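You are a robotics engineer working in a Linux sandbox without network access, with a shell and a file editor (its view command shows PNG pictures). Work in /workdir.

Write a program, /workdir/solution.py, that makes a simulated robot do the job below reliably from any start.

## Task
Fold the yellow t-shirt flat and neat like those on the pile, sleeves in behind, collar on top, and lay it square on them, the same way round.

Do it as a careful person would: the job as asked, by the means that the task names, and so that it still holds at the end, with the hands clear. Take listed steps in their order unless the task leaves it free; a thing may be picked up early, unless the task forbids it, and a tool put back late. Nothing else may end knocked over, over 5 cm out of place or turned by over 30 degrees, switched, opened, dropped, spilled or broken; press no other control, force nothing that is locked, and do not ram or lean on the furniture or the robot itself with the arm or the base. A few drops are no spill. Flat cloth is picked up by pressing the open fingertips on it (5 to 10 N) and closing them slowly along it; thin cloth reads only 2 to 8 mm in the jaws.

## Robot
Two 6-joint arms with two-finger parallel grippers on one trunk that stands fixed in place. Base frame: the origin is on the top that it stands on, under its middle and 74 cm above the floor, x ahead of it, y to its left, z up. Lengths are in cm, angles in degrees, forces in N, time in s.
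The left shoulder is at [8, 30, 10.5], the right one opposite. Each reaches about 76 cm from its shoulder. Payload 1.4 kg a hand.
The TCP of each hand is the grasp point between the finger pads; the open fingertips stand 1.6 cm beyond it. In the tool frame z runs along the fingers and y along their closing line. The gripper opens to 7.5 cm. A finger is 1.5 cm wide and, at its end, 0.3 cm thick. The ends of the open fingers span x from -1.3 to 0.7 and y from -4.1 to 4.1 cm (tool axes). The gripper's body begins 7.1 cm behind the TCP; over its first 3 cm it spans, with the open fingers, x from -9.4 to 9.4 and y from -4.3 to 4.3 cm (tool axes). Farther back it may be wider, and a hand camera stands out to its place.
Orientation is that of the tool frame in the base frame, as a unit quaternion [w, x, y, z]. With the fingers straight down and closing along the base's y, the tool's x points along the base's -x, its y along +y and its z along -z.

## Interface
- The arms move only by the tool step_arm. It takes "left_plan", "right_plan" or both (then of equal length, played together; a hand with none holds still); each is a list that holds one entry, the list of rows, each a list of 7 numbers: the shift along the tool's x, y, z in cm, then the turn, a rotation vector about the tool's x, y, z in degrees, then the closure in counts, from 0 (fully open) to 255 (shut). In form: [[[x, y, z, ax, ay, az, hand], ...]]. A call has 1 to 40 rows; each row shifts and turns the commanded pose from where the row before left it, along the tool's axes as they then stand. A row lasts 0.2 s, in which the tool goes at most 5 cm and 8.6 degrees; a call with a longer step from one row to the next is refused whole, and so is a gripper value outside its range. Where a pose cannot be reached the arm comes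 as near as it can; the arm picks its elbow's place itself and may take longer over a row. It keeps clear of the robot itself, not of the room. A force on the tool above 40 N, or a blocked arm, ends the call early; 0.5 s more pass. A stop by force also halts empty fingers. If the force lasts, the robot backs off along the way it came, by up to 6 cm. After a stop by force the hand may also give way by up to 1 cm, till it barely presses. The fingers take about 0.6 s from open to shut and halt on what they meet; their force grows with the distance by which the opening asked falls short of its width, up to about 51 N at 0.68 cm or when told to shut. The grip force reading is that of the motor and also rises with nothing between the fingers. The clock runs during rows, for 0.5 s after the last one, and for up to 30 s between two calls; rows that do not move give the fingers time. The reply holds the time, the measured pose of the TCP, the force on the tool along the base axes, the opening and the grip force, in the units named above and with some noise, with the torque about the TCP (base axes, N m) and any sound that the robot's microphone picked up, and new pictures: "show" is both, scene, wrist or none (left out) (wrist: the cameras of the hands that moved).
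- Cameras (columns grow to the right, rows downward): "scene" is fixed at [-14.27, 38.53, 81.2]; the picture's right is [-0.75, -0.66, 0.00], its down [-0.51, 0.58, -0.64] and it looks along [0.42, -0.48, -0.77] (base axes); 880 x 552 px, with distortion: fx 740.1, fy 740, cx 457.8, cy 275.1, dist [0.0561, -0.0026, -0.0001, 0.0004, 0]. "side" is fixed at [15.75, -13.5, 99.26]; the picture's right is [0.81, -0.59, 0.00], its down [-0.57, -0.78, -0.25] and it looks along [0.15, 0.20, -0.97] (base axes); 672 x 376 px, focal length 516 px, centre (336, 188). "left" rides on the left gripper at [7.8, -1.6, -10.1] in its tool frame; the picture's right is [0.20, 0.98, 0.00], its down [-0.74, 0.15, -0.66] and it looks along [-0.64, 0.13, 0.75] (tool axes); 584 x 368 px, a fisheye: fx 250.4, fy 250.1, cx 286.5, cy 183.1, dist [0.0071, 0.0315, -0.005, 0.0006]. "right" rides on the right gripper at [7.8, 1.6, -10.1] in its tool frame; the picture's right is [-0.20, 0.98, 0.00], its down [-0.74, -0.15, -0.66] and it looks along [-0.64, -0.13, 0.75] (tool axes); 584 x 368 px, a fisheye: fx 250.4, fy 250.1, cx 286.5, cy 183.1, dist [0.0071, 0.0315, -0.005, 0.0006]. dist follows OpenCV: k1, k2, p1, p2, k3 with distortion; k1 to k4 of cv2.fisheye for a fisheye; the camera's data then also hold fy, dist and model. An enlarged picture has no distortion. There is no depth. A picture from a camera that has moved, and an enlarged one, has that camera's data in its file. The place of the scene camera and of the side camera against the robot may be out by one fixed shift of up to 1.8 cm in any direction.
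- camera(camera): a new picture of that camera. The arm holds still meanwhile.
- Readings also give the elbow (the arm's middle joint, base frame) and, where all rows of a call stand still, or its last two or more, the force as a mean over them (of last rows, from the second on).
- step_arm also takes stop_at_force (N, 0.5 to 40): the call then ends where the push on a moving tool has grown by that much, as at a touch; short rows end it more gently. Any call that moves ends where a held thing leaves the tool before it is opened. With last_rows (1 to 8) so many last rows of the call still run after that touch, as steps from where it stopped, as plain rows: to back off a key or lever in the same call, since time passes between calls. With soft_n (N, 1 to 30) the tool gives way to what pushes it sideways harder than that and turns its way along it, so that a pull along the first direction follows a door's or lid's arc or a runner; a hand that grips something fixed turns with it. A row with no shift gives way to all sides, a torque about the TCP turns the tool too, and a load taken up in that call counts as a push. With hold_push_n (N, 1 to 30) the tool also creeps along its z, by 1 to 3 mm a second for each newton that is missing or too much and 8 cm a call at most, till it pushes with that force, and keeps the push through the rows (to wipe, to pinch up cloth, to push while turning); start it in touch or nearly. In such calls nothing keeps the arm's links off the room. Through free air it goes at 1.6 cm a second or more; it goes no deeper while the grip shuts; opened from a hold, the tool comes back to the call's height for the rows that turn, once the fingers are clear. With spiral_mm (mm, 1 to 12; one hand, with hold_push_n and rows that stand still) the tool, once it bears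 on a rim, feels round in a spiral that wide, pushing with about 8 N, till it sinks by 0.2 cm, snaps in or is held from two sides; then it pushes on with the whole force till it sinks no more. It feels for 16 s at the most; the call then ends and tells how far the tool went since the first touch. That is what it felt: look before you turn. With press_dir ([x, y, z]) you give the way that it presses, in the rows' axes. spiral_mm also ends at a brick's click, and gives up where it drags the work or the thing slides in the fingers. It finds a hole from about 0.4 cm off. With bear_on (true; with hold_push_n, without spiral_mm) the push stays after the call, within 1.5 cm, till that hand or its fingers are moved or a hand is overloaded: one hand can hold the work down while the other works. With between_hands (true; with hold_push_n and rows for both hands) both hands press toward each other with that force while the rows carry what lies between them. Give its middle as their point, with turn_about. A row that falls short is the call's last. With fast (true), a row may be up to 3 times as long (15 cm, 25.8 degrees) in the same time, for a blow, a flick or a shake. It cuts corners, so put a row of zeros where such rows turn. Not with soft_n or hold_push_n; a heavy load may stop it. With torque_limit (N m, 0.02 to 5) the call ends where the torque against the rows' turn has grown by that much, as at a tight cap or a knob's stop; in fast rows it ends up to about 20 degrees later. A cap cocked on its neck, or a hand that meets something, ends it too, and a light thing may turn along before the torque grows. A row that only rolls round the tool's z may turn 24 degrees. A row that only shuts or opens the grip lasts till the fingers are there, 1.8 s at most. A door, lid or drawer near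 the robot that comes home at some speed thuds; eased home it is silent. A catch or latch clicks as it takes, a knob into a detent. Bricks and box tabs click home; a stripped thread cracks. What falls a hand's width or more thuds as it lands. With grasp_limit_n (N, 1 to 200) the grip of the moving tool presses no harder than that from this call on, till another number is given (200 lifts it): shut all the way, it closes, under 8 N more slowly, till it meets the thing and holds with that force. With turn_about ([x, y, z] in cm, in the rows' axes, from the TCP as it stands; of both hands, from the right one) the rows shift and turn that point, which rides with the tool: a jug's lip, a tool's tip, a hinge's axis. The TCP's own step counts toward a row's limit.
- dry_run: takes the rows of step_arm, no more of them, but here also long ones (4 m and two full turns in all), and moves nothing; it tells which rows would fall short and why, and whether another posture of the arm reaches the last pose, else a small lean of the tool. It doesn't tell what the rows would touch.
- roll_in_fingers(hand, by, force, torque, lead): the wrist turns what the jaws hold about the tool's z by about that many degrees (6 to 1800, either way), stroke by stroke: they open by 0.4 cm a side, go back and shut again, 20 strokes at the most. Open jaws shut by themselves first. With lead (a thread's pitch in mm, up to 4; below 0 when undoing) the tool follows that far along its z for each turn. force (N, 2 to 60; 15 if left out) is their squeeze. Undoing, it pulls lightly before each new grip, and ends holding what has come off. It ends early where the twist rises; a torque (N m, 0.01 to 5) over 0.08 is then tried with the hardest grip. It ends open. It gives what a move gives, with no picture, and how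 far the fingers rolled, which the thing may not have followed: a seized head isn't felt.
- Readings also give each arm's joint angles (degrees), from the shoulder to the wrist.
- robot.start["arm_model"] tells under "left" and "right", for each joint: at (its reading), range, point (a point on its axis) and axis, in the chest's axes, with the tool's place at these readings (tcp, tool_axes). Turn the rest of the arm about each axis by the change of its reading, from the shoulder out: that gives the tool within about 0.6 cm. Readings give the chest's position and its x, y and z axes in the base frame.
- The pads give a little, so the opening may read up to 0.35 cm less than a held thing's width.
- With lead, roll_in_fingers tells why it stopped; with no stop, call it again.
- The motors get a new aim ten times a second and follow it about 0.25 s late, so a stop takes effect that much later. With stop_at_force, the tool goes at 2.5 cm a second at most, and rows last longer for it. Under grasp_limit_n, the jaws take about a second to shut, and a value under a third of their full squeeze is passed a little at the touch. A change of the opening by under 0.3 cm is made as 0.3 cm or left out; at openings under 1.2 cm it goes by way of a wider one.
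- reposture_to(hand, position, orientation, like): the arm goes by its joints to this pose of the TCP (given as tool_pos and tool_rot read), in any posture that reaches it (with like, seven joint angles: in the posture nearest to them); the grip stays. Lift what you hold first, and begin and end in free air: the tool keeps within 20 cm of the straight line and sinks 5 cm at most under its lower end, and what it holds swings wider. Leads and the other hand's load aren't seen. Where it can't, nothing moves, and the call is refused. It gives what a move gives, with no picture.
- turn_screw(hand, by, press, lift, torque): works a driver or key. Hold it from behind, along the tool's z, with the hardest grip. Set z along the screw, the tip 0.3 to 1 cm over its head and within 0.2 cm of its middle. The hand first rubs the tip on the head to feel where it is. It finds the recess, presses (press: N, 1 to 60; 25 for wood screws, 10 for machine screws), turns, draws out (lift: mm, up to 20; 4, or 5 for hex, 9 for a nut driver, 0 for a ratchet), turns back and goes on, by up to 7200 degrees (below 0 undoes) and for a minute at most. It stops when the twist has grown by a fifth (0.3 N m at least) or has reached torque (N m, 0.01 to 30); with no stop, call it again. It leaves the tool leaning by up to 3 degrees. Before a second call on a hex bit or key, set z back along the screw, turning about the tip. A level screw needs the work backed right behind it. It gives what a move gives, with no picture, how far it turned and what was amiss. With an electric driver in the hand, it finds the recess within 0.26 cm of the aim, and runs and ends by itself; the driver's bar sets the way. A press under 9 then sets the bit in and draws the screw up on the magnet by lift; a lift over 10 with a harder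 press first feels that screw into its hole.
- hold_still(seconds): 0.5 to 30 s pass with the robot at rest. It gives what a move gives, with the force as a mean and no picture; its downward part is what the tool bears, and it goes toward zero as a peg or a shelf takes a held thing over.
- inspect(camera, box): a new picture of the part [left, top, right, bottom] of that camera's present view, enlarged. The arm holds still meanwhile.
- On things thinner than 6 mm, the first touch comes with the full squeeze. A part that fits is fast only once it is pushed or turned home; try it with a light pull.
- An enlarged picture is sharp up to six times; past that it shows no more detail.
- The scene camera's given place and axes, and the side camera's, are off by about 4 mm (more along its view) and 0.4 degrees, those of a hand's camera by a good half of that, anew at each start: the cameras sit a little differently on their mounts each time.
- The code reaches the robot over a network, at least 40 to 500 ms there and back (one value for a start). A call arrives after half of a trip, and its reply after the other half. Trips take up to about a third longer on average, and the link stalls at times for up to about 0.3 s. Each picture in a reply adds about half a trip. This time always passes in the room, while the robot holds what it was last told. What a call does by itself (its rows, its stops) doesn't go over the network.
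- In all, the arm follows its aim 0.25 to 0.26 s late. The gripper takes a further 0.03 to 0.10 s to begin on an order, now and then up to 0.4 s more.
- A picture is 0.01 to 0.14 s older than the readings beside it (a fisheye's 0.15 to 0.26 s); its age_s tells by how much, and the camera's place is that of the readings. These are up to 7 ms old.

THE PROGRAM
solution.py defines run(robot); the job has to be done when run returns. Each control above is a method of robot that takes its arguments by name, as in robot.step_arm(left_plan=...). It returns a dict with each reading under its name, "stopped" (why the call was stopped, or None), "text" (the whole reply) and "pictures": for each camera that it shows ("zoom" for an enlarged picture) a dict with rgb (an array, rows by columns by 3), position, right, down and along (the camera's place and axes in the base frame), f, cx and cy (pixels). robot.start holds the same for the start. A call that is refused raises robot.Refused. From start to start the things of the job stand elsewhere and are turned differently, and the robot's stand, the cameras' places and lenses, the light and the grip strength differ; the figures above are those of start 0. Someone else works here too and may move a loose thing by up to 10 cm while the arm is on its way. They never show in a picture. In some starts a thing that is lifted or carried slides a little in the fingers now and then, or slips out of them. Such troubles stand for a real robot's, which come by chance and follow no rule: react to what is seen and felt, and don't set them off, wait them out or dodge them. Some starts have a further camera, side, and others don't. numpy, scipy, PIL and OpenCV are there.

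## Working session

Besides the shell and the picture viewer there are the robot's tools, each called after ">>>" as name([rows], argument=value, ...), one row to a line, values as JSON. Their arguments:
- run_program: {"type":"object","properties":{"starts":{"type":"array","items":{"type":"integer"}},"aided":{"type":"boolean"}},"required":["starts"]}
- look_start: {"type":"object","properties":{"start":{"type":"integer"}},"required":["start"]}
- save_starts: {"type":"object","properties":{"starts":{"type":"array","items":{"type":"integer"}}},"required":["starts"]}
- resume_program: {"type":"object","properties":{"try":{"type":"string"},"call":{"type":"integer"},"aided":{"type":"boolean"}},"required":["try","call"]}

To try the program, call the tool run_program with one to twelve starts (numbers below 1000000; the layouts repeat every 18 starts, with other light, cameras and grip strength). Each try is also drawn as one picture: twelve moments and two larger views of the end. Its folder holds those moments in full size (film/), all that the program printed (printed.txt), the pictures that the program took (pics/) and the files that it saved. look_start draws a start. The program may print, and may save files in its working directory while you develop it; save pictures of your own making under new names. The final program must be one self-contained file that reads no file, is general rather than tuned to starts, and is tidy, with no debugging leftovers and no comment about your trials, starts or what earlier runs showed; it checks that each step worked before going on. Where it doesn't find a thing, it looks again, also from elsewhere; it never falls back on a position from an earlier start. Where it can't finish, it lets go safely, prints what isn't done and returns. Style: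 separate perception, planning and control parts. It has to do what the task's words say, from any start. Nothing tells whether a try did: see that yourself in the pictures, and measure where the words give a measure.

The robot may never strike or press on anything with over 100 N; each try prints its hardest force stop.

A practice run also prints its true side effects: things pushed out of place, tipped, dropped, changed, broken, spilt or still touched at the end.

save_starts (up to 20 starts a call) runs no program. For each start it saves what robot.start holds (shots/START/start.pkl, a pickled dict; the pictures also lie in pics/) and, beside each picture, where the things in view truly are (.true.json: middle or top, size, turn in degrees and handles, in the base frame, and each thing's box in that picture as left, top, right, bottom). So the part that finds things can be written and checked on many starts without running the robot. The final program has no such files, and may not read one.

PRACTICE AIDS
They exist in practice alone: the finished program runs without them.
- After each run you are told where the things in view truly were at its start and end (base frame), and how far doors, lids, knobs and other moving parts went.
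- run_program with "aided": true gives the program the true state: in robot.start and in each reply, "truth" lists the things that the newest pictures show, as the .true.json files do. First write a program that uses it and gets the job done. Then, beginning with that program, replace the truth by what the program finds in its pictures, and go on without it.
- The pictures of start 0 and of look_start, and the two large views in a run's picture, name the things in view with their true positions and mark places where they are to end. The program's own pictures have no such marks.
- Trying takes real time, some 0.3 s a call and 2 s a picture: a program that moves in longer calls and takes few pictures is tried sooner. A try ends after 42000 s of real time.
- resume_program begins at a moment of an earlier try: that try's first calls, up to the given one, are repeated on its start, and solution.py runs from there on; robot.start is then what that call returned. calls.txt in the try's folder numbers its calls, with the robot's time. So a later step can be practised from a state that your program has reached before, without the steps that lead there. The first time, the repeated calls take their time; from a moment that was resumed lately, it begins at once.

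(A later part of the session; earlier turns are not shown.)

View /workdir/tmp/a.jpg

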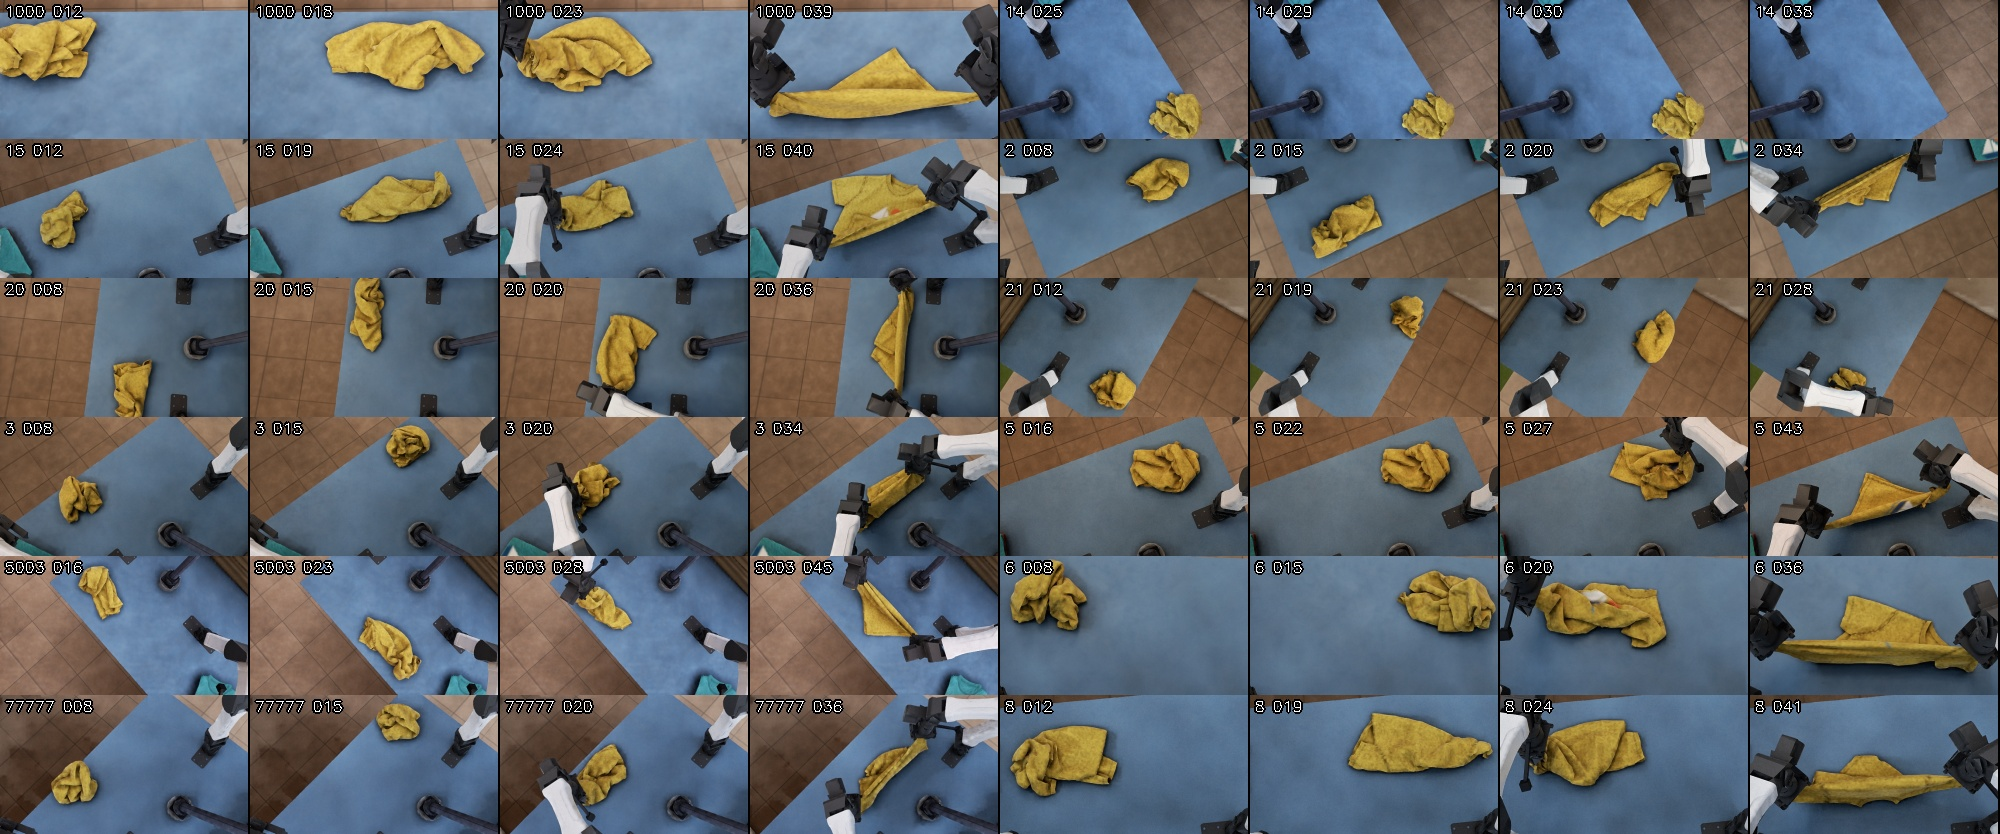

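```bash
cd /workdir && ls && ls dev runs && cat dev/base.py dev/motion.py
```

```text
dev
fake.py
mont.py
pics
runs
shots
solution.py
start0
tmp
zooms.py
dev:
base.py
e2.py
e3.py
e4.py
motion.py
motion0.py
percept0.py

runs:
003_start1
005_start1000
005_start14
005_start15
005_start2
005_start20
005_start21
005_start3
005_start5
005_start5003
005_start6
005_start77777
005_start8
006_start1000
006_start14
006_start15
006_start2
006_start20
006_start21
006_start3
006_start5
006_start5003
006_start6
006_start77777
006_start8
import time
import cv2
import numpy as np
from scipy import ndimage, optimize
from scipy.spatial.transform import Rotation as Rot

HANDS = ("left", "right")
UP = np.array([0.0, 0.0, 1.0])


def unit(v):
    v = np.asarray(v, float)
    return v / max(np.linalg.norm(v), 1e-9)


def rot_of(q):
    return Rot.from_quat([q[1], q[2], q[3], q[0]]).as_matrix()


def turn(axis, deg):
    return Rot.from_rotvec(unit(axis) * np.radians(deg)).as_matrix()


class View:
    def __init__(self, pic):
        self.rgb = pic["rgb"]
        self.pos = np.array(pic["position"], float)
        self.axes = np.array([pic["right"], pic["down"], pic["along"]], float)
        self.f = np.array([pic["f"], pic.get("fy", pic["f"])], float)
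        self.c = np.array([pic["cx"], pic["cy"]], float)
        self.dist = np.array(pic.get("dist", np.zeros(5)), float)
        self.fisheye = pic.get("model") == "fisheye"

    def project(self, pts):
        d = (np.asarray(pts, float) - self.pos) @ self.axes.T
        k = self.dist
        if self.fisheye:
            r = np.maximum(np.hypot(d[..., 0], d[..., 1]), 1e-9)
            a = np.arctan2(r, d[..., 2])
            a2 = a * a
            xy = d[..., :2] * (a * (1 + a2 * (k[0] + a2 * (k[1] + a2 * (k[2] + a2 * k[3])))) / r)[..., None]
            ok = a < 1.08
        else:
            ok = d[..., 2] > 1
            xy = d[..., :2] / np.maximum(d[..., 2:], 1)
            x, y = xy[..., 0], xy[..., 1]
            r2 = np.minimum(x * x + y * y, 4)
            s = 1 + r2 * (k[0] + r2 * (k[1] + r2 * k[4]))
            xy = np.stack([x * s + 2 * k[2] * x * y + k[3] * (r2 + 2 * x * x),
                           y * s + k[2] * (r2 + 2 * y * y) + 2 * k[3] * x * y], -1)
        return np.where(ok[..., None], xy * self.f + self.c, -1e4)

    def rays(self, px):
        px = np.asarray(px, float)
        K = np.array([[self.f[0], 0, self.c[0]], [0, self.f[1], self.c[1]], [0, 0, 1]])
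        undo = cv2.fisheye.undistortPoints if self.fisheye else cv2.undistortPoints
        xy = undo(px.reshape(-1, 1, 2), K, self.dist).reshape(px.shape)
        d = np.concatenate([xy, np.ones_like(xy[..., :1])], -1) @ self.axes
        return d / np.linalg.norm(d, axis=-1, keepdims=True)

    def on_plane(self, px, z=0.0):
        d = self.rays(px)
        return self.pos + d * ((z - self.pos[2]) / d[..., 2:])

    def top(self, z=0.0, x=(-30, 70), y=(-80, 80), s=4):
        X, Y = np.meshgrid(np.arange(x[1], x[0], -1 / s), np.arange(y[1], y[0], -1 / s), indexing="ij")
        uv = self.project(np.stack([X, Y, np.full_like(X, z)], -1)).astype(np.float32)
        return cv2.remap(self.rgb, uv[..., 0], uv[..., 1], cv2.INTER_LINEAR)


class Chain:
    def __init__(self, model, chest):
        live = [i for i, a in enumerate(model["axis"]) if np.any(a)]
        self.live = live
        self.q0 = np.array(model["at"])[live]
        self.range = np.array(model["range"])[live]
        self.point = np.array(model["point"])[live] + chest
        self.axis = np.array([unit(model["axis"][i]) for i in live])
        self.tcp = np.array(model["tcp"]) + chest
        self.tool = Rot.from_matrix(np.array(model["tool_axes"]).T).as_matrix()
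        p, a = self.point, self.axis
        wrist = p[5] + a[5] * ((p[4] - p[5]) @ a[5])
        self.wrist_in_tool = self.tool.T @ (wrist - self.tcp)
        self.shoulder = np.linalg.norm((p[1] - p[0])[:2]), p[1, 2]
        self.links = [np.linalg.norm(d) for d in (p[2] - p[1], p[3] - p[2], wrist - p[3])]
        self.sign = np.sign([a[0, 2], 1, 1, 1, np.cross(a[4], self.tool[:, 2]) @ a[3], -a[5] @ self.tool[:, 2]])
        self.zero = np.zeros(6)
        self.zero = self.q0 - self.joints(self.tcp, self.tool)

    def forward(self, q):
        R, t = np.eye(3), np.zeros(3)
        pts, axes = [], []
        for S, p, a in zip(Rot.from_rotvec(self.axis * np.radians(q - self.q0)[:, None]).as_matrix(), self.point, self.axis):
            pts.append(R @ p + t)
            axes.append(R @ a)
            t = R @ (p - S @ p) + t
            R = R @ S
        return R @ self.tcp + t, R @ self.tool, np.array(pts), np.array(axes)

    def joints(self, pos, rot):
        """Joint angles (elbow up) for stacks of tool poses; NaN where out of reach."""
        wrist = pos + rot @ self.wrist_in_tool
        flat = wrist[..., :2] - self.point[0, :2]
        az = np.arctan2(flat[..., 1], flat[..., 0])
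        out = np.stack([np.cos(az), np.sin(az), 0 * az], -1)
        side = np.stack([-np.sin(az), np.cos(az), 0 * az], -1)
        along = rot[..., 2]
        pitch = np.arctan2((along * out).sum(-1), along[..., 2])
        swing = np.arcsin(np.clip((along * side).sum(-1), -1, 1))
        hinge = out * np.cos(pitch)[..., None] - UP * np.sin(pitch)[..., None]
        roll = np.arctan2((rot[..., 1] * hinge).sum(-1), (rot[..., 0] * hinge).sum(-1))
        r = np.linalg.norm(flat, axis=-1) - self.shoulder[0] - self.links[2] * np.sin(pitch)
        z = wrist[..., 2] - self.shoulder[1] - self.links[2] * np.cos(pitch)
        a, b = self.links[:2]
        with np.errstate(invalid="ignore"):
            elbow = np.arccos((r * r + z * z - a * a - b * b) / (2 * a * b))
        upper = np.arctan2(r, z) - np.arctan2(b * np.sin(elbow), a + b * np.cos(elbow))
        angles = np.stack([az, upper, elbow, pitch % (2 * np.pi) - upper - elbow, swing, roll], -1)
        return np.degrees(angles) * self.sign + self.zero

    def slack(self, pos, rot):
        """Degrees left to the nearest joint limit; negative where a pose is out of reach."""
        q = self.joints(pos, rot)
        room = np.minimum(q - self.range[:, 0], self.range[:, 1] - q).min(-1)
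        return np.nan_to_num(np.minimum(room, (q[..., 2] - self.zero[2] - 14) / 3), nan=-99.0)

from dataclasses import dataclass, replace
OPEN, SHUT = 0, 255
DOWN = np.diag([-1.0, 1.0, -1.0])
SIDE = {"left": 1, "right": -1}
OTHER = {"left": "right", "right": "left"}
_log = None
def log(*a):
    global _log
    _log = _log or open("log.txt", "w")
    np.set_printoptions(precision=1, suppress=True, linewidth=200)
    print(*a, file=_log, flush=True)


@dataclass(frozen=True)
class Aim:
    """A hand's goal: TCP place, turn about the vertical, lean of the fingers (degrees toward x and y), closure."""
    pos: tuple
    yaw: float = 0.0
    lean: tuple = (0.0, 0.0)
    grip: float = OPEN

    def vector(self):
        return np.r_[self.pos, self.yaw, self.lean, self.grip]

    def to(self, pos=None, **changes):
        return replace(self, pos=np.array(self.pos if pos is None else pos, float), **changes)

    def by(self, shift, **changes):
        return self.to(np.add(self.pos, shift), **changes)

    def at_height(self, z, **changes):
        return self.to([self.pos[0], self.pos[1], z], **changes)


def leaning(lean):
    lean = np.radians(lean)
    v = np.stack([lean[..., 1], -lean[..., 0], 0 * lean[..., 0]], -1)
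    return Rot.from_rotvec(v.reshape(-1, 3)).as_matrix().reshape(v.shape + (3,))


def orient(chain, aims, margin=4.0):
    """Tool orientations for aim vectors, tipped outward just as far as the arm's reach demands."""
    aims = np.atleast_2d(aims)
    wish = leaning(aims[:, 4:6]) @ Rot.from_euler("z", aims[:, 3], degrees=True).as_matrix() @ DOWN
    out = aims[:, :2] - chain.point[0, :2]
    out /= np.linalg.norm(out, axis=1, keepdims=True)
    tips = np.arange(0.0, 150.0, 1.5)
    rots = leaning(out[:, None] * tips[:, None]) @ wish[:, None]
    slack = chain.slack(aims[:, None, :3], rots)
    best = np.argmax(np.minimum(slack, margin), axis=1)
    rows = np.arange(len(aims))
    return rots[rows, best], slack[rows, best] > 0, tips[best]


class Arms:
    def __init__(self, robot, model=None):
        self.robot = robot
        self.last = robot.start
        model = model or robot.start["arm_model"]
        self.chain = {h: Chain(model[h], np.array(robot.start["chest position"])) for h in HANDS}
        self.sent = {h: (self.pos(h), self.rot(h)) for h in HANDS}
        self.aim = {h: Aim(self.pos(h), grip=OPEN if self.width(h) > 3 else SHUT) for h in HANDS}

    def pos(self, h): return np.array(self.last[h + "_tool_pos"])
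    def rot(self, h): return rot_of(self.last[h + "_tool_rot"])
    def width(self, h): return self.last[h + "_width"]

    def bearing(self, h, p):
        d = np.asarray(p, float)[:2] - self.chain[h].point[0, :2]
        return np.degrees(np.arctan2(d[1], d[0]))

    def _leg(self, goals, hands):
        speed = goals.get("speed", 40.0) * 0.2
        s = np.linspace(0, 1, 25)
        ends = {h: (self.aim[h].vector(), goals.get(h, self.aim[h]).vector()) for h in hands}
        cost = np.full(len(s) - 1, goals.get("time", 0.2) / 0.2 / (len(s) - 1))
        for h, (a, b) in ends.items():
            rots = Rot.from_matrix(orient(self.chain[h], a + s[:, None] * (b - a))[0])
            spin = np.degrees((rots[:-1].inv() * rots[1:]).magnitude())
            cost = np.maximum(cost, np.maximum(spin / goals.get("spin", 18.0), np.linalg.norm(b[:3] - a[:3]) / len(cost) / speed))
        total = np.r_[0, np.cumsum(cost)]
        s = np.interp(np.linspace(0, total[-1], int(np.ceil(total[-1] - 1e-6)) + 1)[1:], total, s)
        rows = {}
        for h, (a, b) in ends.items():
            aims = a + s[:, None] * (b - a)
            rots, ok, _ = orient(self.chain[h], aims)
            if not ok.all(): log("UNREACHABLE", h, aims[~ok][0])
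            rows[h] = [self._row(h, v[:3], R, v[6]) for v, R in zip(aims, rots)]
            self.aim[h] = goals.get(h, self.aim[h])
        return rows

    def _row(self, h, pos, rot, grip):
        p, R = self.sent[h]
        w = Rot.from_matrix(R.T @ rot).as_rotvec(degrees=True)
        w *= min(1.0, 25.0 / max(np.linalg.norm(w), 1e-9))
        self.sent[h] = pos, R @ Rot.from_rotvec(w, degrees=True).as_matrix()
        return [round(float(v), 4) for v in np.r_[R.T @ (pos - p), w]] + [int(round(grip))]

    def move(self, *legs, **options):
        hands = [h for h in HANDS if any(h in leg for leg in legs)]
        rows = {h: [] for h in hands}
        for leg in legs:
            for h, r in self._leg(leg, hands).items():
                rows[h] += r
        table = np.array(list(rows.values()))
        if np.linalg.norm(table[..., :3], axis=-1).max() > 4.95 or np.linalg.norm(table[..., 3:6], axis=-1).max() > 8.5:
            options["fast"] = True
        n = table.shape[1]
        for i in range(0, n, 40):
            t = time.time(); ts = self.last["time"]; cpu = time.process_time() - getattr(self, "cpu", 0); self.cpu = time.process_time()
            self.last = self.robot.step_arm(**{h + "_plan": [r[i:i + 40]] for h, r in rows.items()}, **options)
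            log(f"t={self.last['time']} rows {n} sim {self.last['time']-ts:.1f} real {time.time()-t:.0f} cpu {cpu:.1f}", self.last["stopped"] or "", *[l for l in self.last["text"].split("\n") if not l.startswith(("left_", "right_", "chest", "time")) and "joints allow" not in l])
            if self.last["stopped"] or "out of reach" in self.last["text"]:
                for h in hands:
                    self._settle(h, rows[h][-1][6])
                shirt(self.last)
                return False
        for h in rows:
            log("   ", h, "aim", self.sent[h][0], "err", self.pos(h) - self.sent[h][0], np.degrees(Rot.from_matrix(self.rot(h) @ self.sent[h][1].T).as_rotvec()), "w", self.width(h), "F", self.last[h + "_wrist_force"])
        shirt(self.last)
        return True

    def _settle(self, h, grip):
        pos, rot = self.sent[h] = self.pos(h), self.rot(h)
        lean = unit(rot[:2, 2]) * np.degrees(np.arccos(np.clip(-rot[2, 2], -1, 1)))
        flat = leaning(lean).T @ rot @ DOWN
        self.aim[h] = Aim(pos, np.degrees(np.arctan2(flat[1, 0], flat[0, 0])), lean, SHUT if self.width(h) < 2.5 else OPEN)

    def zoom(self, cam, pts):
        v = View(self.robot.start["pictures"][cam])
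        uv = v.project(np.array(pts, float)); H, W = v.rgb.shape[:2]
        lo = np.clip(uv.min(0), 0, [W - 10, H - 10]); hi = np.clip(uv.max(0), 10, [W, H])
        return View(self.robot.inspect(camera=cam, box=[int(a) for a in (*lo, *hi)])["pictures"]["zoom"])

    def look(self, cam):
        r = self.robot.camera(camera=cam)
        shirt(r)
        return View(r["pictures"][cam])

TRUTH = {}
def shirt(r):
    t = [t for t in r.get("truth", []) if t["name"].startswith("yellow")]
    if t and t[0]["own_corners"] != TRUTH.get("own_corners"):
        TRUTH.update(t[0])
        log("      truth", t[0]["own_corners"], "neck", t[0]["neck"], "open", t[0]["lies_open"], "top", t[0]["top_z"])
```

```bash
cd /workdir && cat dev/percept0.py dev/e4.py fake.py mont.py zooms.py
```

```text
def chroma(rgb):
    c = rgb.astype(np.float32) + 6
    return c / c.sum(-1, keepdims=True)


def sample(image, px):
    px = np.asarray(px, np.float32)
    flat = px.reshape(-1, px.shape[-2], 2)
    out = cv2.remap(image, flat[..., 0], flat[..., 1], cv2.INTER_LINEAR)
    return out.reshape(px.shape[:-1] + image.shape[2:])


def plate_outline():
    pts, normals = [], []
    for s in (1, -1):
        for x in np.arange(3.0, 9.1, 0.4):
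            pts += [(x, s * 20.0), (x, s * 40.0)]
            normals += [(0, -s), (0, s)]
        for y in np.r_[20.6:27:0.6, 33.4:39.5:0.6]:
            pts += [(2.4, s * y), (9.6, s * y)]
            normals += [(-1, 0), (1, 0)]
    return np.c_[pts, np.full(len(pts), 0.2)], np.c_[normals, np.zeros(len(pts))]


def calibrate(view):
    pts, normals = plate_outline()
    rgb = view.rgb.astype(np.float32)
    blue = cv2.GaussianBlur(np.clip(rgb[..., 2] - rgb[..., 0], 0, None), (0, 0), 0.7)
    dark = cv2.GaussianBlur((rgb.max(-1) < 110).astype(np.float32), (0, 0), 0.7)
    best = np.zeros(3)
    for span, step, gap in ((3.0, 0.5, 0.5), (0.6, 0.15, 0.25)):
        axis = np.arange(-span, span + 1e-6, step)
        shifts = best + np.stack(np.meshgrid(axis, axis, axis), -1).reshape(-1, 3)
        inner = view.project(pts - gap * normals - shifts[:, None])
        outer = view.project(pts + gap * normals - shifts[:, None])
        score = (np.clip(sample(blue, outer) - sample(blue, inner), 0, None) * sample(dark, inner)).sum(1)
        score = score / max(score.max(), 1) - 0.004 * (shifts ** 2).sum(1)
        best = shifts[np.argmax(score)]
    return best
cv2.setNumThreads(1)
def yellow(rgb):
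    hsv=cv2.cvtColor(rgb,cv2.COLOR_RGB2HSV)
    return (hsv[...,0]>=16)&(hsv[...,0]<=35)&(hsv[...,1]>135)&(hsv[...,2]>40)
def cloth_mask(v,z=.5):
    m=ndimage.binary_opening(yellow(v.top(z)),iterations=1); m[:60]=0
    lab,n=ndimage.label(m); 
    sz=np.bincount(lab.ravel()); sz[0]=0
    return ndimage.binary_fill_holes(sz[lab]>max(150,sz.max()/4))
def cloth_pts(v,z=.5):
    i,j=np.nonzero(cloth_mask(v,z))
    return np.c_[70-i/4,80-j/4]
def fit_yaw(A,h,p,yaw):
    b=A.bearing(h,p); return (yaw-b+90)%180-90+b
def pinch(A,h,p,yaw,z=0.3):
    a=Aim(np.r_[p[:2],10],fit_yaw(A,h,p,yaw))
    return [{h:a},{h:a.at_height(3),'speed':25},{h:a.at_height(z),'time':.4},{h:a.at_height(z,grip=SHUT),'time':.6},{'time':.2}]
def tip_at(P,p,d):
    c=P[np.linalg.norm(P-p,axis=1)<5].mean(0)
    return p+d*unit(c-p),np.degrees(np.arctan2(*(c-p)[::-1]))
def run(robot):
    A=Arms(robot); shirt(robot.start)
    seed=int(abs(robot.start['pictures']['side']['position'][0])*100); rng=np.random.default_rng(seed)
    v=View(robot.start['pictures']['side']); off=calibrate(v); v.pos+=off
    def look():
        v=A.zoom('side',[[x,y,0] for x in(12,48) for y in(-30,30)]); v.pos+=off; return cloth_pts(v)
    P=cloth_pts(v); c=P.mean(0)
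    H=P[cv2.convexHull(P.astype(np.float32),returnPoints=False)[:,0]]
    H=H[np.linalg.norm(H,axis=1)>17]
    sc=np.array([(np.linalg.norm(P-q,axis=1)<4).sum() for q in H]); p=H[np.argmin(sc*rng.uniform(.85,1.15,len(H)))]
    p,yaw=tip_at(P,p,1.5); h='left' if p[1]>0 else 'right'
    park={x:Aim([30,SIDE[x]*45,20],SIDE[x]*20) for x in HANDS}
    A.move({OTHER[h]:park[OTHER[h]]})
    k=0
    for tries in range(6):
        o=OTHER[h]; s=SIDE[h]; log('== pinch',h,p,yaw)
        A.move(*pinch(A,h,p,yaw),{h:Aim(np.r_[p,12],fit_yaw(A,h,p,yaw),grip=SHUT)})
        if A.width(h)<.05 or A.width(h)>3:
            A.move({h:park[h]}); P=look(); p,yaw=tip_at(P,P[np.argmin(np.linalg.norm(P-p,axis=1))],2); continue
        at=lambda x,y,z:Aim([x,y,z],A.bearing(h,[x,y]),grip=SHUT)
        A.move({h:at(30,-s*17,58)},{'time':.2},show='scene')
        A.move({h:at(30,s*20,22),'speed':35},{h:at(30,s*24,8),'speed':35})
        k+=1
        if k==3: break
        A.move({h:A.aim[h].to(grip=OPEN)},{h:A.aim[h].by([0,0,10],grip=OPEN)},{h:park[h]})
        P=look(); p,yaw=tip_at(P,P[np.argmax(np.linalg.norm(P-[30,s*35],axis=1))],1.5); h=o
    P=look(); p,yaw=tip_at(P,P[np.argmax(np.linalg.norm(P-[30,s*35],axis=1))],1.5); h,o=o,h; log('== second',h,p,yaw)
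    if not A.move(*pinch(A,h,p,yaw),{h:Aim(np.r_[p,8],fit_yaw(A,h,p,yaw),grip=SHUT)}): return
    w=np.linalg.norm(A.pos(h)-A.pos(o))/2
    both=lambda x,z,g=SHUT,**k:{**{q:Aim([x,SIDE[q]*w,z],-SIDE[q]*45,grip=g) for q in HANDS},**k}
    A.move(both(38,40))
    for i in range(8):
        w+=1.5
        if not A.move(both(38,40)): break
        if A.last['right_wrist_force'][1]-A.last['left_wrist_force'][1]>12 or w>31: break
    A.look('scene'); A.look('left')
    A.move(both(44,32),both(18,8,speed=25),both(17,4),both(17,4,OPEN),both(17,14,OPEN),park)
    look(); A.look('scene')
import pickle,sys,os,numpy as np, importlib.util
from scipy.spatial.transform import Rotation as Rot
class Fake:
    class Refused(Exception): pass
    def __init__(s,i):
        s.start=pickle.load(open(f'/workdir/shots/{i}/start.pkl','rb')); s.s=dict(s.start)
    def step_arm(s,**k):
        for h in('left','right'):
            if h+'_plan' in k:
                rows=k[h+'_plan'][0]; assert len(rows)<=40
                q=s.s[h+'_tool_rot'];R=Rot.from_quat(list(q[1:])+[q[0]]);p=np.array(s.s[h+'_tool_pos'])
                m=3 if k.get('fast') else 1
                for r in rows:
                    assert np.linalg.norm(r[:3])<=5*m and np.linalg.norm(r[3:6])<=8.6*m,r
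                    p=p+R.apply(r[:3]);R=R*Rot.from_rotvec(r[3:6],degrees=True)
                q=R.as_quat(); s.s[h+'_tool_rot']=[q[3],*q[:3]]; s.s[h+'_tool_pos']=list(p); s.s[h+'_width']=max(.4,7.5*(1-r[6]/255))
        s.s['time']=round(s.s['time']+.2*len(rows)+.6,1)
        return dict(s.s)
    def hold_still(s,seconds): return dict(s.s)
    def camera(s,camera): return dict(s.s)
    def inspect(s,camera,box): return dict(s.s,pictures={'zoom':s.s['pictures'][camera]})
if __name__=='__main__':
    sp=importlib.util.spec_from_file_location('solution','/workdir/solution.py'); m=importlib.util.module_from_spec(sp); sys.modules['solution']=m; sp.loader.exec_module(m)
    os.chdir('/workdir/tmp'); m.run(Fake(int(sys.argv[1])))
import cv2, numpy as np, sys
def mont(ims, cols, w, labels=None):
    out=[]
    h=None
    for i,im in enumerate(ims):
        if h is None: h=int(im.shape[0]*w/im.shape[1])
        s=min(w/im.shape[1],h/im.shape[0])
        r=cv2.resize(im,(int(im.shape[1]*s),int(im.shape[0]*s)),interpolation=cv2.INTER_AREA)
        c=np.zeros((h,w,3),np.uint8); c[:r.shape[0],:r.shape[1]]=r if r.ndim==3 else r[...,None]
        if labels: cv2.putText(c,str(labels[i]),(4,16),0,0.5,(0,0,0),3); cv2.putText(c,str(labels[i]),(4,16),0,0.5,(255,255,255),1)
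        out.append(c)
    while len(out)%cols: out.append(np.zeros_like(out[0]))
    return np.vstack([np.hstack(out[i:i+cols]) for i in range(0,len(out),cols)])
if __name__=='__main__':
    o,cols,w=sys.argv[1],int(sys.argv[2]),int(sys.argv[3])
    import os; fs=[f for f in sys.argv[4:] if os.path.exists(f)]
    cv2.imwrite(o,mont([cv2.imread(f) for f in fs],cols,w,['/'.join(f.split('/')[-3:]) for f in fs]))
import sys,glob,cv2,numpy as np
from mont import mont
pat=sys.argv[1]; n=int(sys.argv[2]); cols=int(sys.argv[3]); w=int(sys.argv[4]); kind=sys.argv[5] if len(sys.argv)>5 else 'zoom'
ims=[];L=[]
for d in sorted(glob.glob(f'runs/{pat}')):
    fs=sorted(glob.glob(d+f'/pics/*_{kind}.png'))[-n:]
    for k in range(n):
        ims.append(cv2.imread(fs[k]) if k<len(fs) else np.zeros((376,672,3),np.uint8)); L.append(d.split('start')[1]+' '+(fs[k].split('/')[-1][:3] if k<len(fs) else ''))
cv2.imwrite('tmp/a.jpg',mont(ims,cols,w,L))
```

View /workdir/start0/pics/000_scene.png

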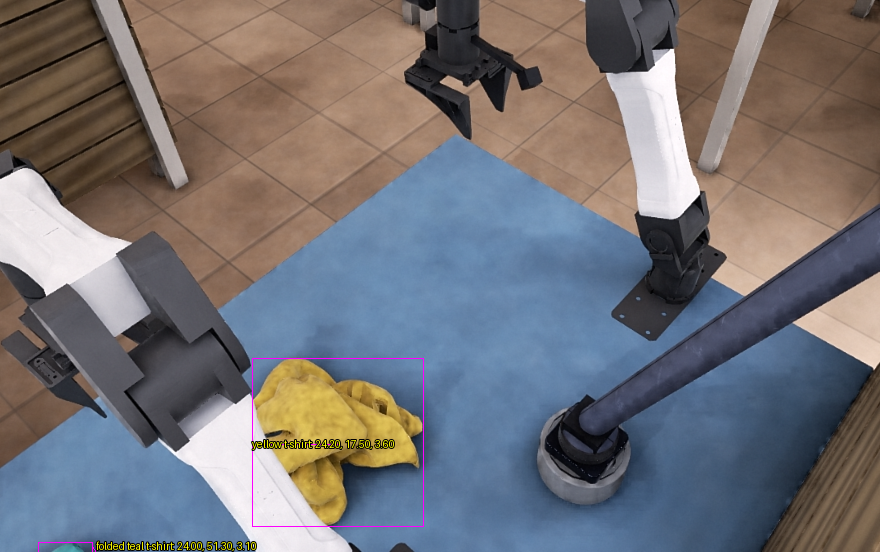

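```bash
cd /workdir && python zooms.py '006_*' 1 3 560 zoom && cat runs/006_start15/log.txt | cut -c1-220 | tail -70
```

```text
t=19.7 rows 6 sim 2.2 real 31 cpu 0.0 
    left aim [30. 45. 20.] err [ 0.2  0.1 -0.4] [ 0.6 -0.4  1.2] w 7.5 F [-2.5, -1.6, -1.7]
      truth [[30.9, 24.0, 4.4], [31.6, 20.6, 4.1], [33.4, 17.6, 0.1], [24.5, 21.3, 0.1]] neck [36.7, 14.1, 2.9] open 0.15 top 10.5
== pinch right [39.3 14.9] 143.8029834463553
t=29.3 rows 18 sim 9.6 real 95 cpu 0.1 
    right aim [39.3 14.9 12. ] err [ 0.5 -0.4  0.1] [-0.2 -0.9  0. ] w 0.42 F [-0.3, -1.0, -1.3]
      truth [[30.4, 21.5, 4.8], [31.2, 18.0, 4.2], [40.6, 14.2, 4.5], [24.6, 20.5, 0.1]] neck [36.1, 12.2, 9.5] open 0.15 top 12.3
t=31.7 rows 9 sim 2.4 real 32 cpu 0.0 
    right aim [30. 17. 58.] err [ 1.1  0.9 -2.4] [-2.8  2.2  0.3] w 0.42 F [1.3, 1.5, 0.7]
      truth [[29.8, 26.5, 6.9], [36.4, 17.6, 17.4], [36.2, 22.1, 49.2], [31.7, 17.8, 17.2]] neck [35.6, 16.9, 42.6] open 0.11 top 56.3
t=34.5 rows 11 sim 2.8 real 38 cpu 0.0 
    right aim [ 30. -24.   8.] err [-0.3 -0.1  0.4] [ 0.2  1.3 -0.6] w 0.39 F [0.4, 0.3, 1.2]
      truth [[30.5, 12.3, 0.2], [35.0, -7.4, 0.2], [29.1, -27.2, 1.3], [32.2, -7.3, 0.1]] neck [25.0, -29.0, 0.2] open 0.32 top 9.3
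t=36.9 rows 6 sim 2.4 real 21 cpu 0.0 
    right aim [ 30. -45.  20.] err [0.5 0.1 0.1] [-0.1 -1.2 -1.4] w 7.47 F [-2.3, 1.1, -1.6]
      truth [[30.5, 12.3, 0.2], [35.0, -7.4, 0.2], [28.9, -27.4, 0.4], [32.2, -7.3, 0.1]] neck [25.0, -29.0, 0.2] open 0.33 top 8.1
== pinch left [30.5 10.5] -101.45262033268178
t=46.6 rows 17 sim 9.7 real 77 cpu 0.1 
    left aim [30.5 10.5 12. ] err [ 0.9 -0.9 -0.4] [-2.2 -2.9 -0.1] w 0.51 F [0.2, -0.7, 0.2]
      truth [[31.2, 11.1, 10.6], [34.4, -4.1, 0.2], [28.9, -27.1, 0.4], [32.8, -7.1, 0.1]] neck [24.9, -28.6, 0.2] open 0.28 top 13.8
t=49.2 rows 9 sim 2.6 real 32 cpu 0.0 
    left aim [ 30. -17.  58.] err [ 0.3  0.2 -1.1] [2.9 0.2 0.9] w 0.48 F [-0.9, 1.9, -2.5]
      truth [[29.1, -18.4, 56.4], [29.9, -14.6, 48.4], [30.6, -22.1, 23.2], [21.4, -19.8, 33.3]] neck [30.5, -20.9, 24.6] open 0.09 top 62.9
t=52.1 rows 11 sim 2.9 real 36 cpu 0.0 
    left aim [30. 24.  8.] err [-0.3  0.1  0.4] [ 0.5  0.3 -0.3] w 0.48 F [0.4, -2.0, 1.0]
      truth [[27.6, 24.2, 7.2], [36.2, 26.6, 0.2], [35.4, -2.7, 0.3], [25.7, 9.8, 0.1]] neck [35.2, 1.3, 0.4] open 0.28 top 10.1
== second right [34.3 -1.8] 108.66321765307546
t=62.0 rows 17 sim 9.9 real 127 cpu 0.1 
    right aim [34.3 -1.8  8. ] err [ 1.2  1.  -0.8] [ 2.5 -1.1 -0.7] w 0.54 F [0.8, 1.9, 0.2]
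      truth [[28.0, 24.1, 7.0], [36.2, 26.6, 0.2], [35.4, -0.9, 6.4], [25.7, 9.7, 0.1]] neck [36.6, 3.3, 3.7] open 0.25 top 10.1
t=64.1 rows 5 sim 2.1 real 26 cpu 0.1 
    left aim [38.  12.7 40. ] err [-0.4  0.3 -0.2] [-0.5  1.7  0.6] w 0.48 F [0.8, 0.8, -1.4]
    right aim [ 38.  -12.7  40. ] err [-0.3 -0.5 -0.3] [-1.   0.3  1.2] w 0.39 F [-3.0, -1.4, -5.5]
      truth [[36.7, 13.1, 38.6], [42.3, 11.7, 26.8], [37.9, -12.8, 39.1], [37.0, 9.8, 11.4]] neck [39.0, -11.1, 21.7] open 0.17 top 44.6
t=65.3 rows 1 sim 1.2 real 14 cpu 0.0 
    left aim [38.  14.2 40. ] err [-0.3 -0.3 -0.4] [-0.6  1.8  0. ] w 0.48 F [0.4, -0.2, 0.4]
    right aim [ 38.  -14.2  40. ] err [ 0.2  0.1 -0.8] [-0.2  1.5  0.7] w 0.39 F [1.2, 1.4, 2.9]
      truth [[36.7, 13.9, 38.4], [42.1, 11.8, 26.6], [38.4, -13.6, 38.5], [37.2, 10.6, 11.2]] neck [38.9, -11.7, 21.0] open 0.18 top 44.4
t=66.3 rows 2 sim 1.0 real 11 cpu 0.0 
    left aim [38.  15.7 40. ] err [ 0.1 -0.7 -0.4] [-1.4  0.7  0.1] w 0.48 F [-0.9, -0.4, -2.1]
    right aim [ 38.  -15.7  40. ] err [0.2 0.1 0.1] [ 1.  -0.8  0.6] w 0.39 F [-2.3, -0.9, -4.7]
      truth [[37.1, 15.1, 38.5], [43.3, 11.2, 26.7], [38.5, -15.2, 39.5], [37.7, 9.9, 11.2]] neck [38.9, -12.5, 21.9] open 0.19 top 44.5
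t=67.1 rows 1 sim 0.8 real 8 cpu 0.0 
    left aim [38.  17.2 40. ] err [ 0.1 -0.9 -0.2] [-1.7  0.4 -0.2] w 0.48 F [1.9, -1.3, 2.3]
    right aim [ 38.  -17.2  40. ] err [0.5 0.4 0.2] [ 1.2 -0.4  0.6] w 0.39 F [1.6, 1.9, 3.0]
      truth [[37.2, 16.5, 38.8], [43.8, 11.4, 27.2], [38.8, -16.5, 39.6], [38.0, 10.4, 11.5]] neck [39.0, -12.7, 21.8] open 0.2 top 44.8
t=68.0 rows 2 sim 0.9 real 9 cpu 0.0 
    left aim [38.  18.7 40. ] err [-0.3 -0.6  0.2] [-2.  -0.4 -0.1] w 0.48 F [-2.2, 0.6, -3.8]
    right aim [ 38.  -18.7  40. ] err [0.2 0.3 0.3] [ 1.5 -0.8  0.6] w 0.39 F [-1.3, 1.1, -2.5]
      truth [[36.8, 18.3, 39.1], [43.6, 11.1, 28.0], [38.4, -18.0, 39.7], [38.6, 10.9, 12.0]] neck [38.5, -12.5, 22.0] open 0.2 top 45.1
t=68.8 rows 1 sim 0.8 real 7 cpu 0.0 
    left aim [38.  20.2 40. ] err [ 0.1 -0.7 -0.4] [-1.5  1.  -0.4] w 0.45 F [1.7, -1.9, 3.6]
    right aim [ 38.  -20.2  40. ] err [0.6 0.4 0.1] [ 1.4 -0.2  0.6] w 0.39 F [1.4, 1.6, 3.1]
      truth [[37.2, 19.8, 38.5], [43.9, 10.0, 27.9], [38.9, -19.5, 39.5], [37.9, 10.6, 11.6]] neck [38.6, -13.0, 21.9] open 0.2 top 44.3
t=69.6 rows 1 sim 0.8 real 8 cpu 0.0 
    left aim [38.  21.7 40. ] err [ 0.  -0.9 -0.6] [-1.3  1.3 -0.4] w 0.45 F [0.6, -1.7, 1.9]
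    right aim [ 38.  -21.7  40. ] err [ 0.6  0.6 -0.3] [1.2 0.7 0.7] w 0.39 F [2.3, 1.6, 3.9]
      truth [[37.2, 21.3, 38.3], [43.5, 9.5, 28.3], [38.9, -20.8, 39.0], [37.0, 10.8, 11.8]] neck [38.5, -13.0, 21.6] open 0.19 top 44.0
t=70.4 rows 1 sim 0.8 real 7 cpu 0.0 
    left aim [38.  23.2 40. ] err [ 0.1 -0.7 -0.5] [-1.5  1.1 -0.4] w 0.48 F [1.4, -2.2, 3.7]
    right aim [ 38.  -23.2  40. ] err [ 0.2  0.5 -0.7] [1.2 1.4 1. ] w 0.39 F [1.4, 1.4, 3.9]
      truth [[37.3, 23.1, 38.5], [42.9, 8.9, 29.3], [38.5, -22.4, 38.7], [37.4, 11.3, 12.5]] neck [38.1, -12.7, 21.7] open 0.17 top 44.2
t=71.3 rows 1 sim 0.9 real 9 cpu 0.0 
    left aim [38.  24.7 40. ] err [ 0.  -1.  -0.7] [-1.7  1.6 -1. ] w 0.48 F [1.5, -2.9, 3.5]
    right aim [ 38.  -24.7  40. ] err [ 0.4  0.9 -0.7] [1.5 1.5 1.6] w 0.39 F [1.7, 3.0, 4.3]
      truth [[37.2, 24.4, 38.3], [42.1, 8.4, 29.9], [38.7, -23.5, 38.7], [37.3, 11.0, 13.0]] neck [38.4, -12.9, 22.0] open 0.16 top 43.9
      truth [[37.2, 24.4, 38.3], [42.2, 8.4, 29.8], [38.6, -23.5, 38.7], [37.2, 11.0, 13.0]] neck [38.3, -13.0, 22.0] open 0.16 top 43.9
      truth [[37.2, 24.4, 38.3], [42.3, 8.4, 29.8], [38.6, -23.5, 38.7], [37.1, 11.0, 13.0]] neck [38.3, -13.0, 22.0] open 0.16 top 43.9
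t=74.4 rows 18 sim 3.1 real 33 cpu 0.1  left hand out of reach, approached as far as the arm can: row 11 (row 11: the arm would meet the robot's body; short by 3.5 cm and 0.0 degrees) right hand out of reach, approached 
      truth [[16.6, 25.1, 6.5], [29.1, 7.3, 1.5], [19.1, -24.5, 6.7], [44.4, 9.8, 0.1]] neck [34.5, -14.1, 0.2] open 0.5 top 9.1
```

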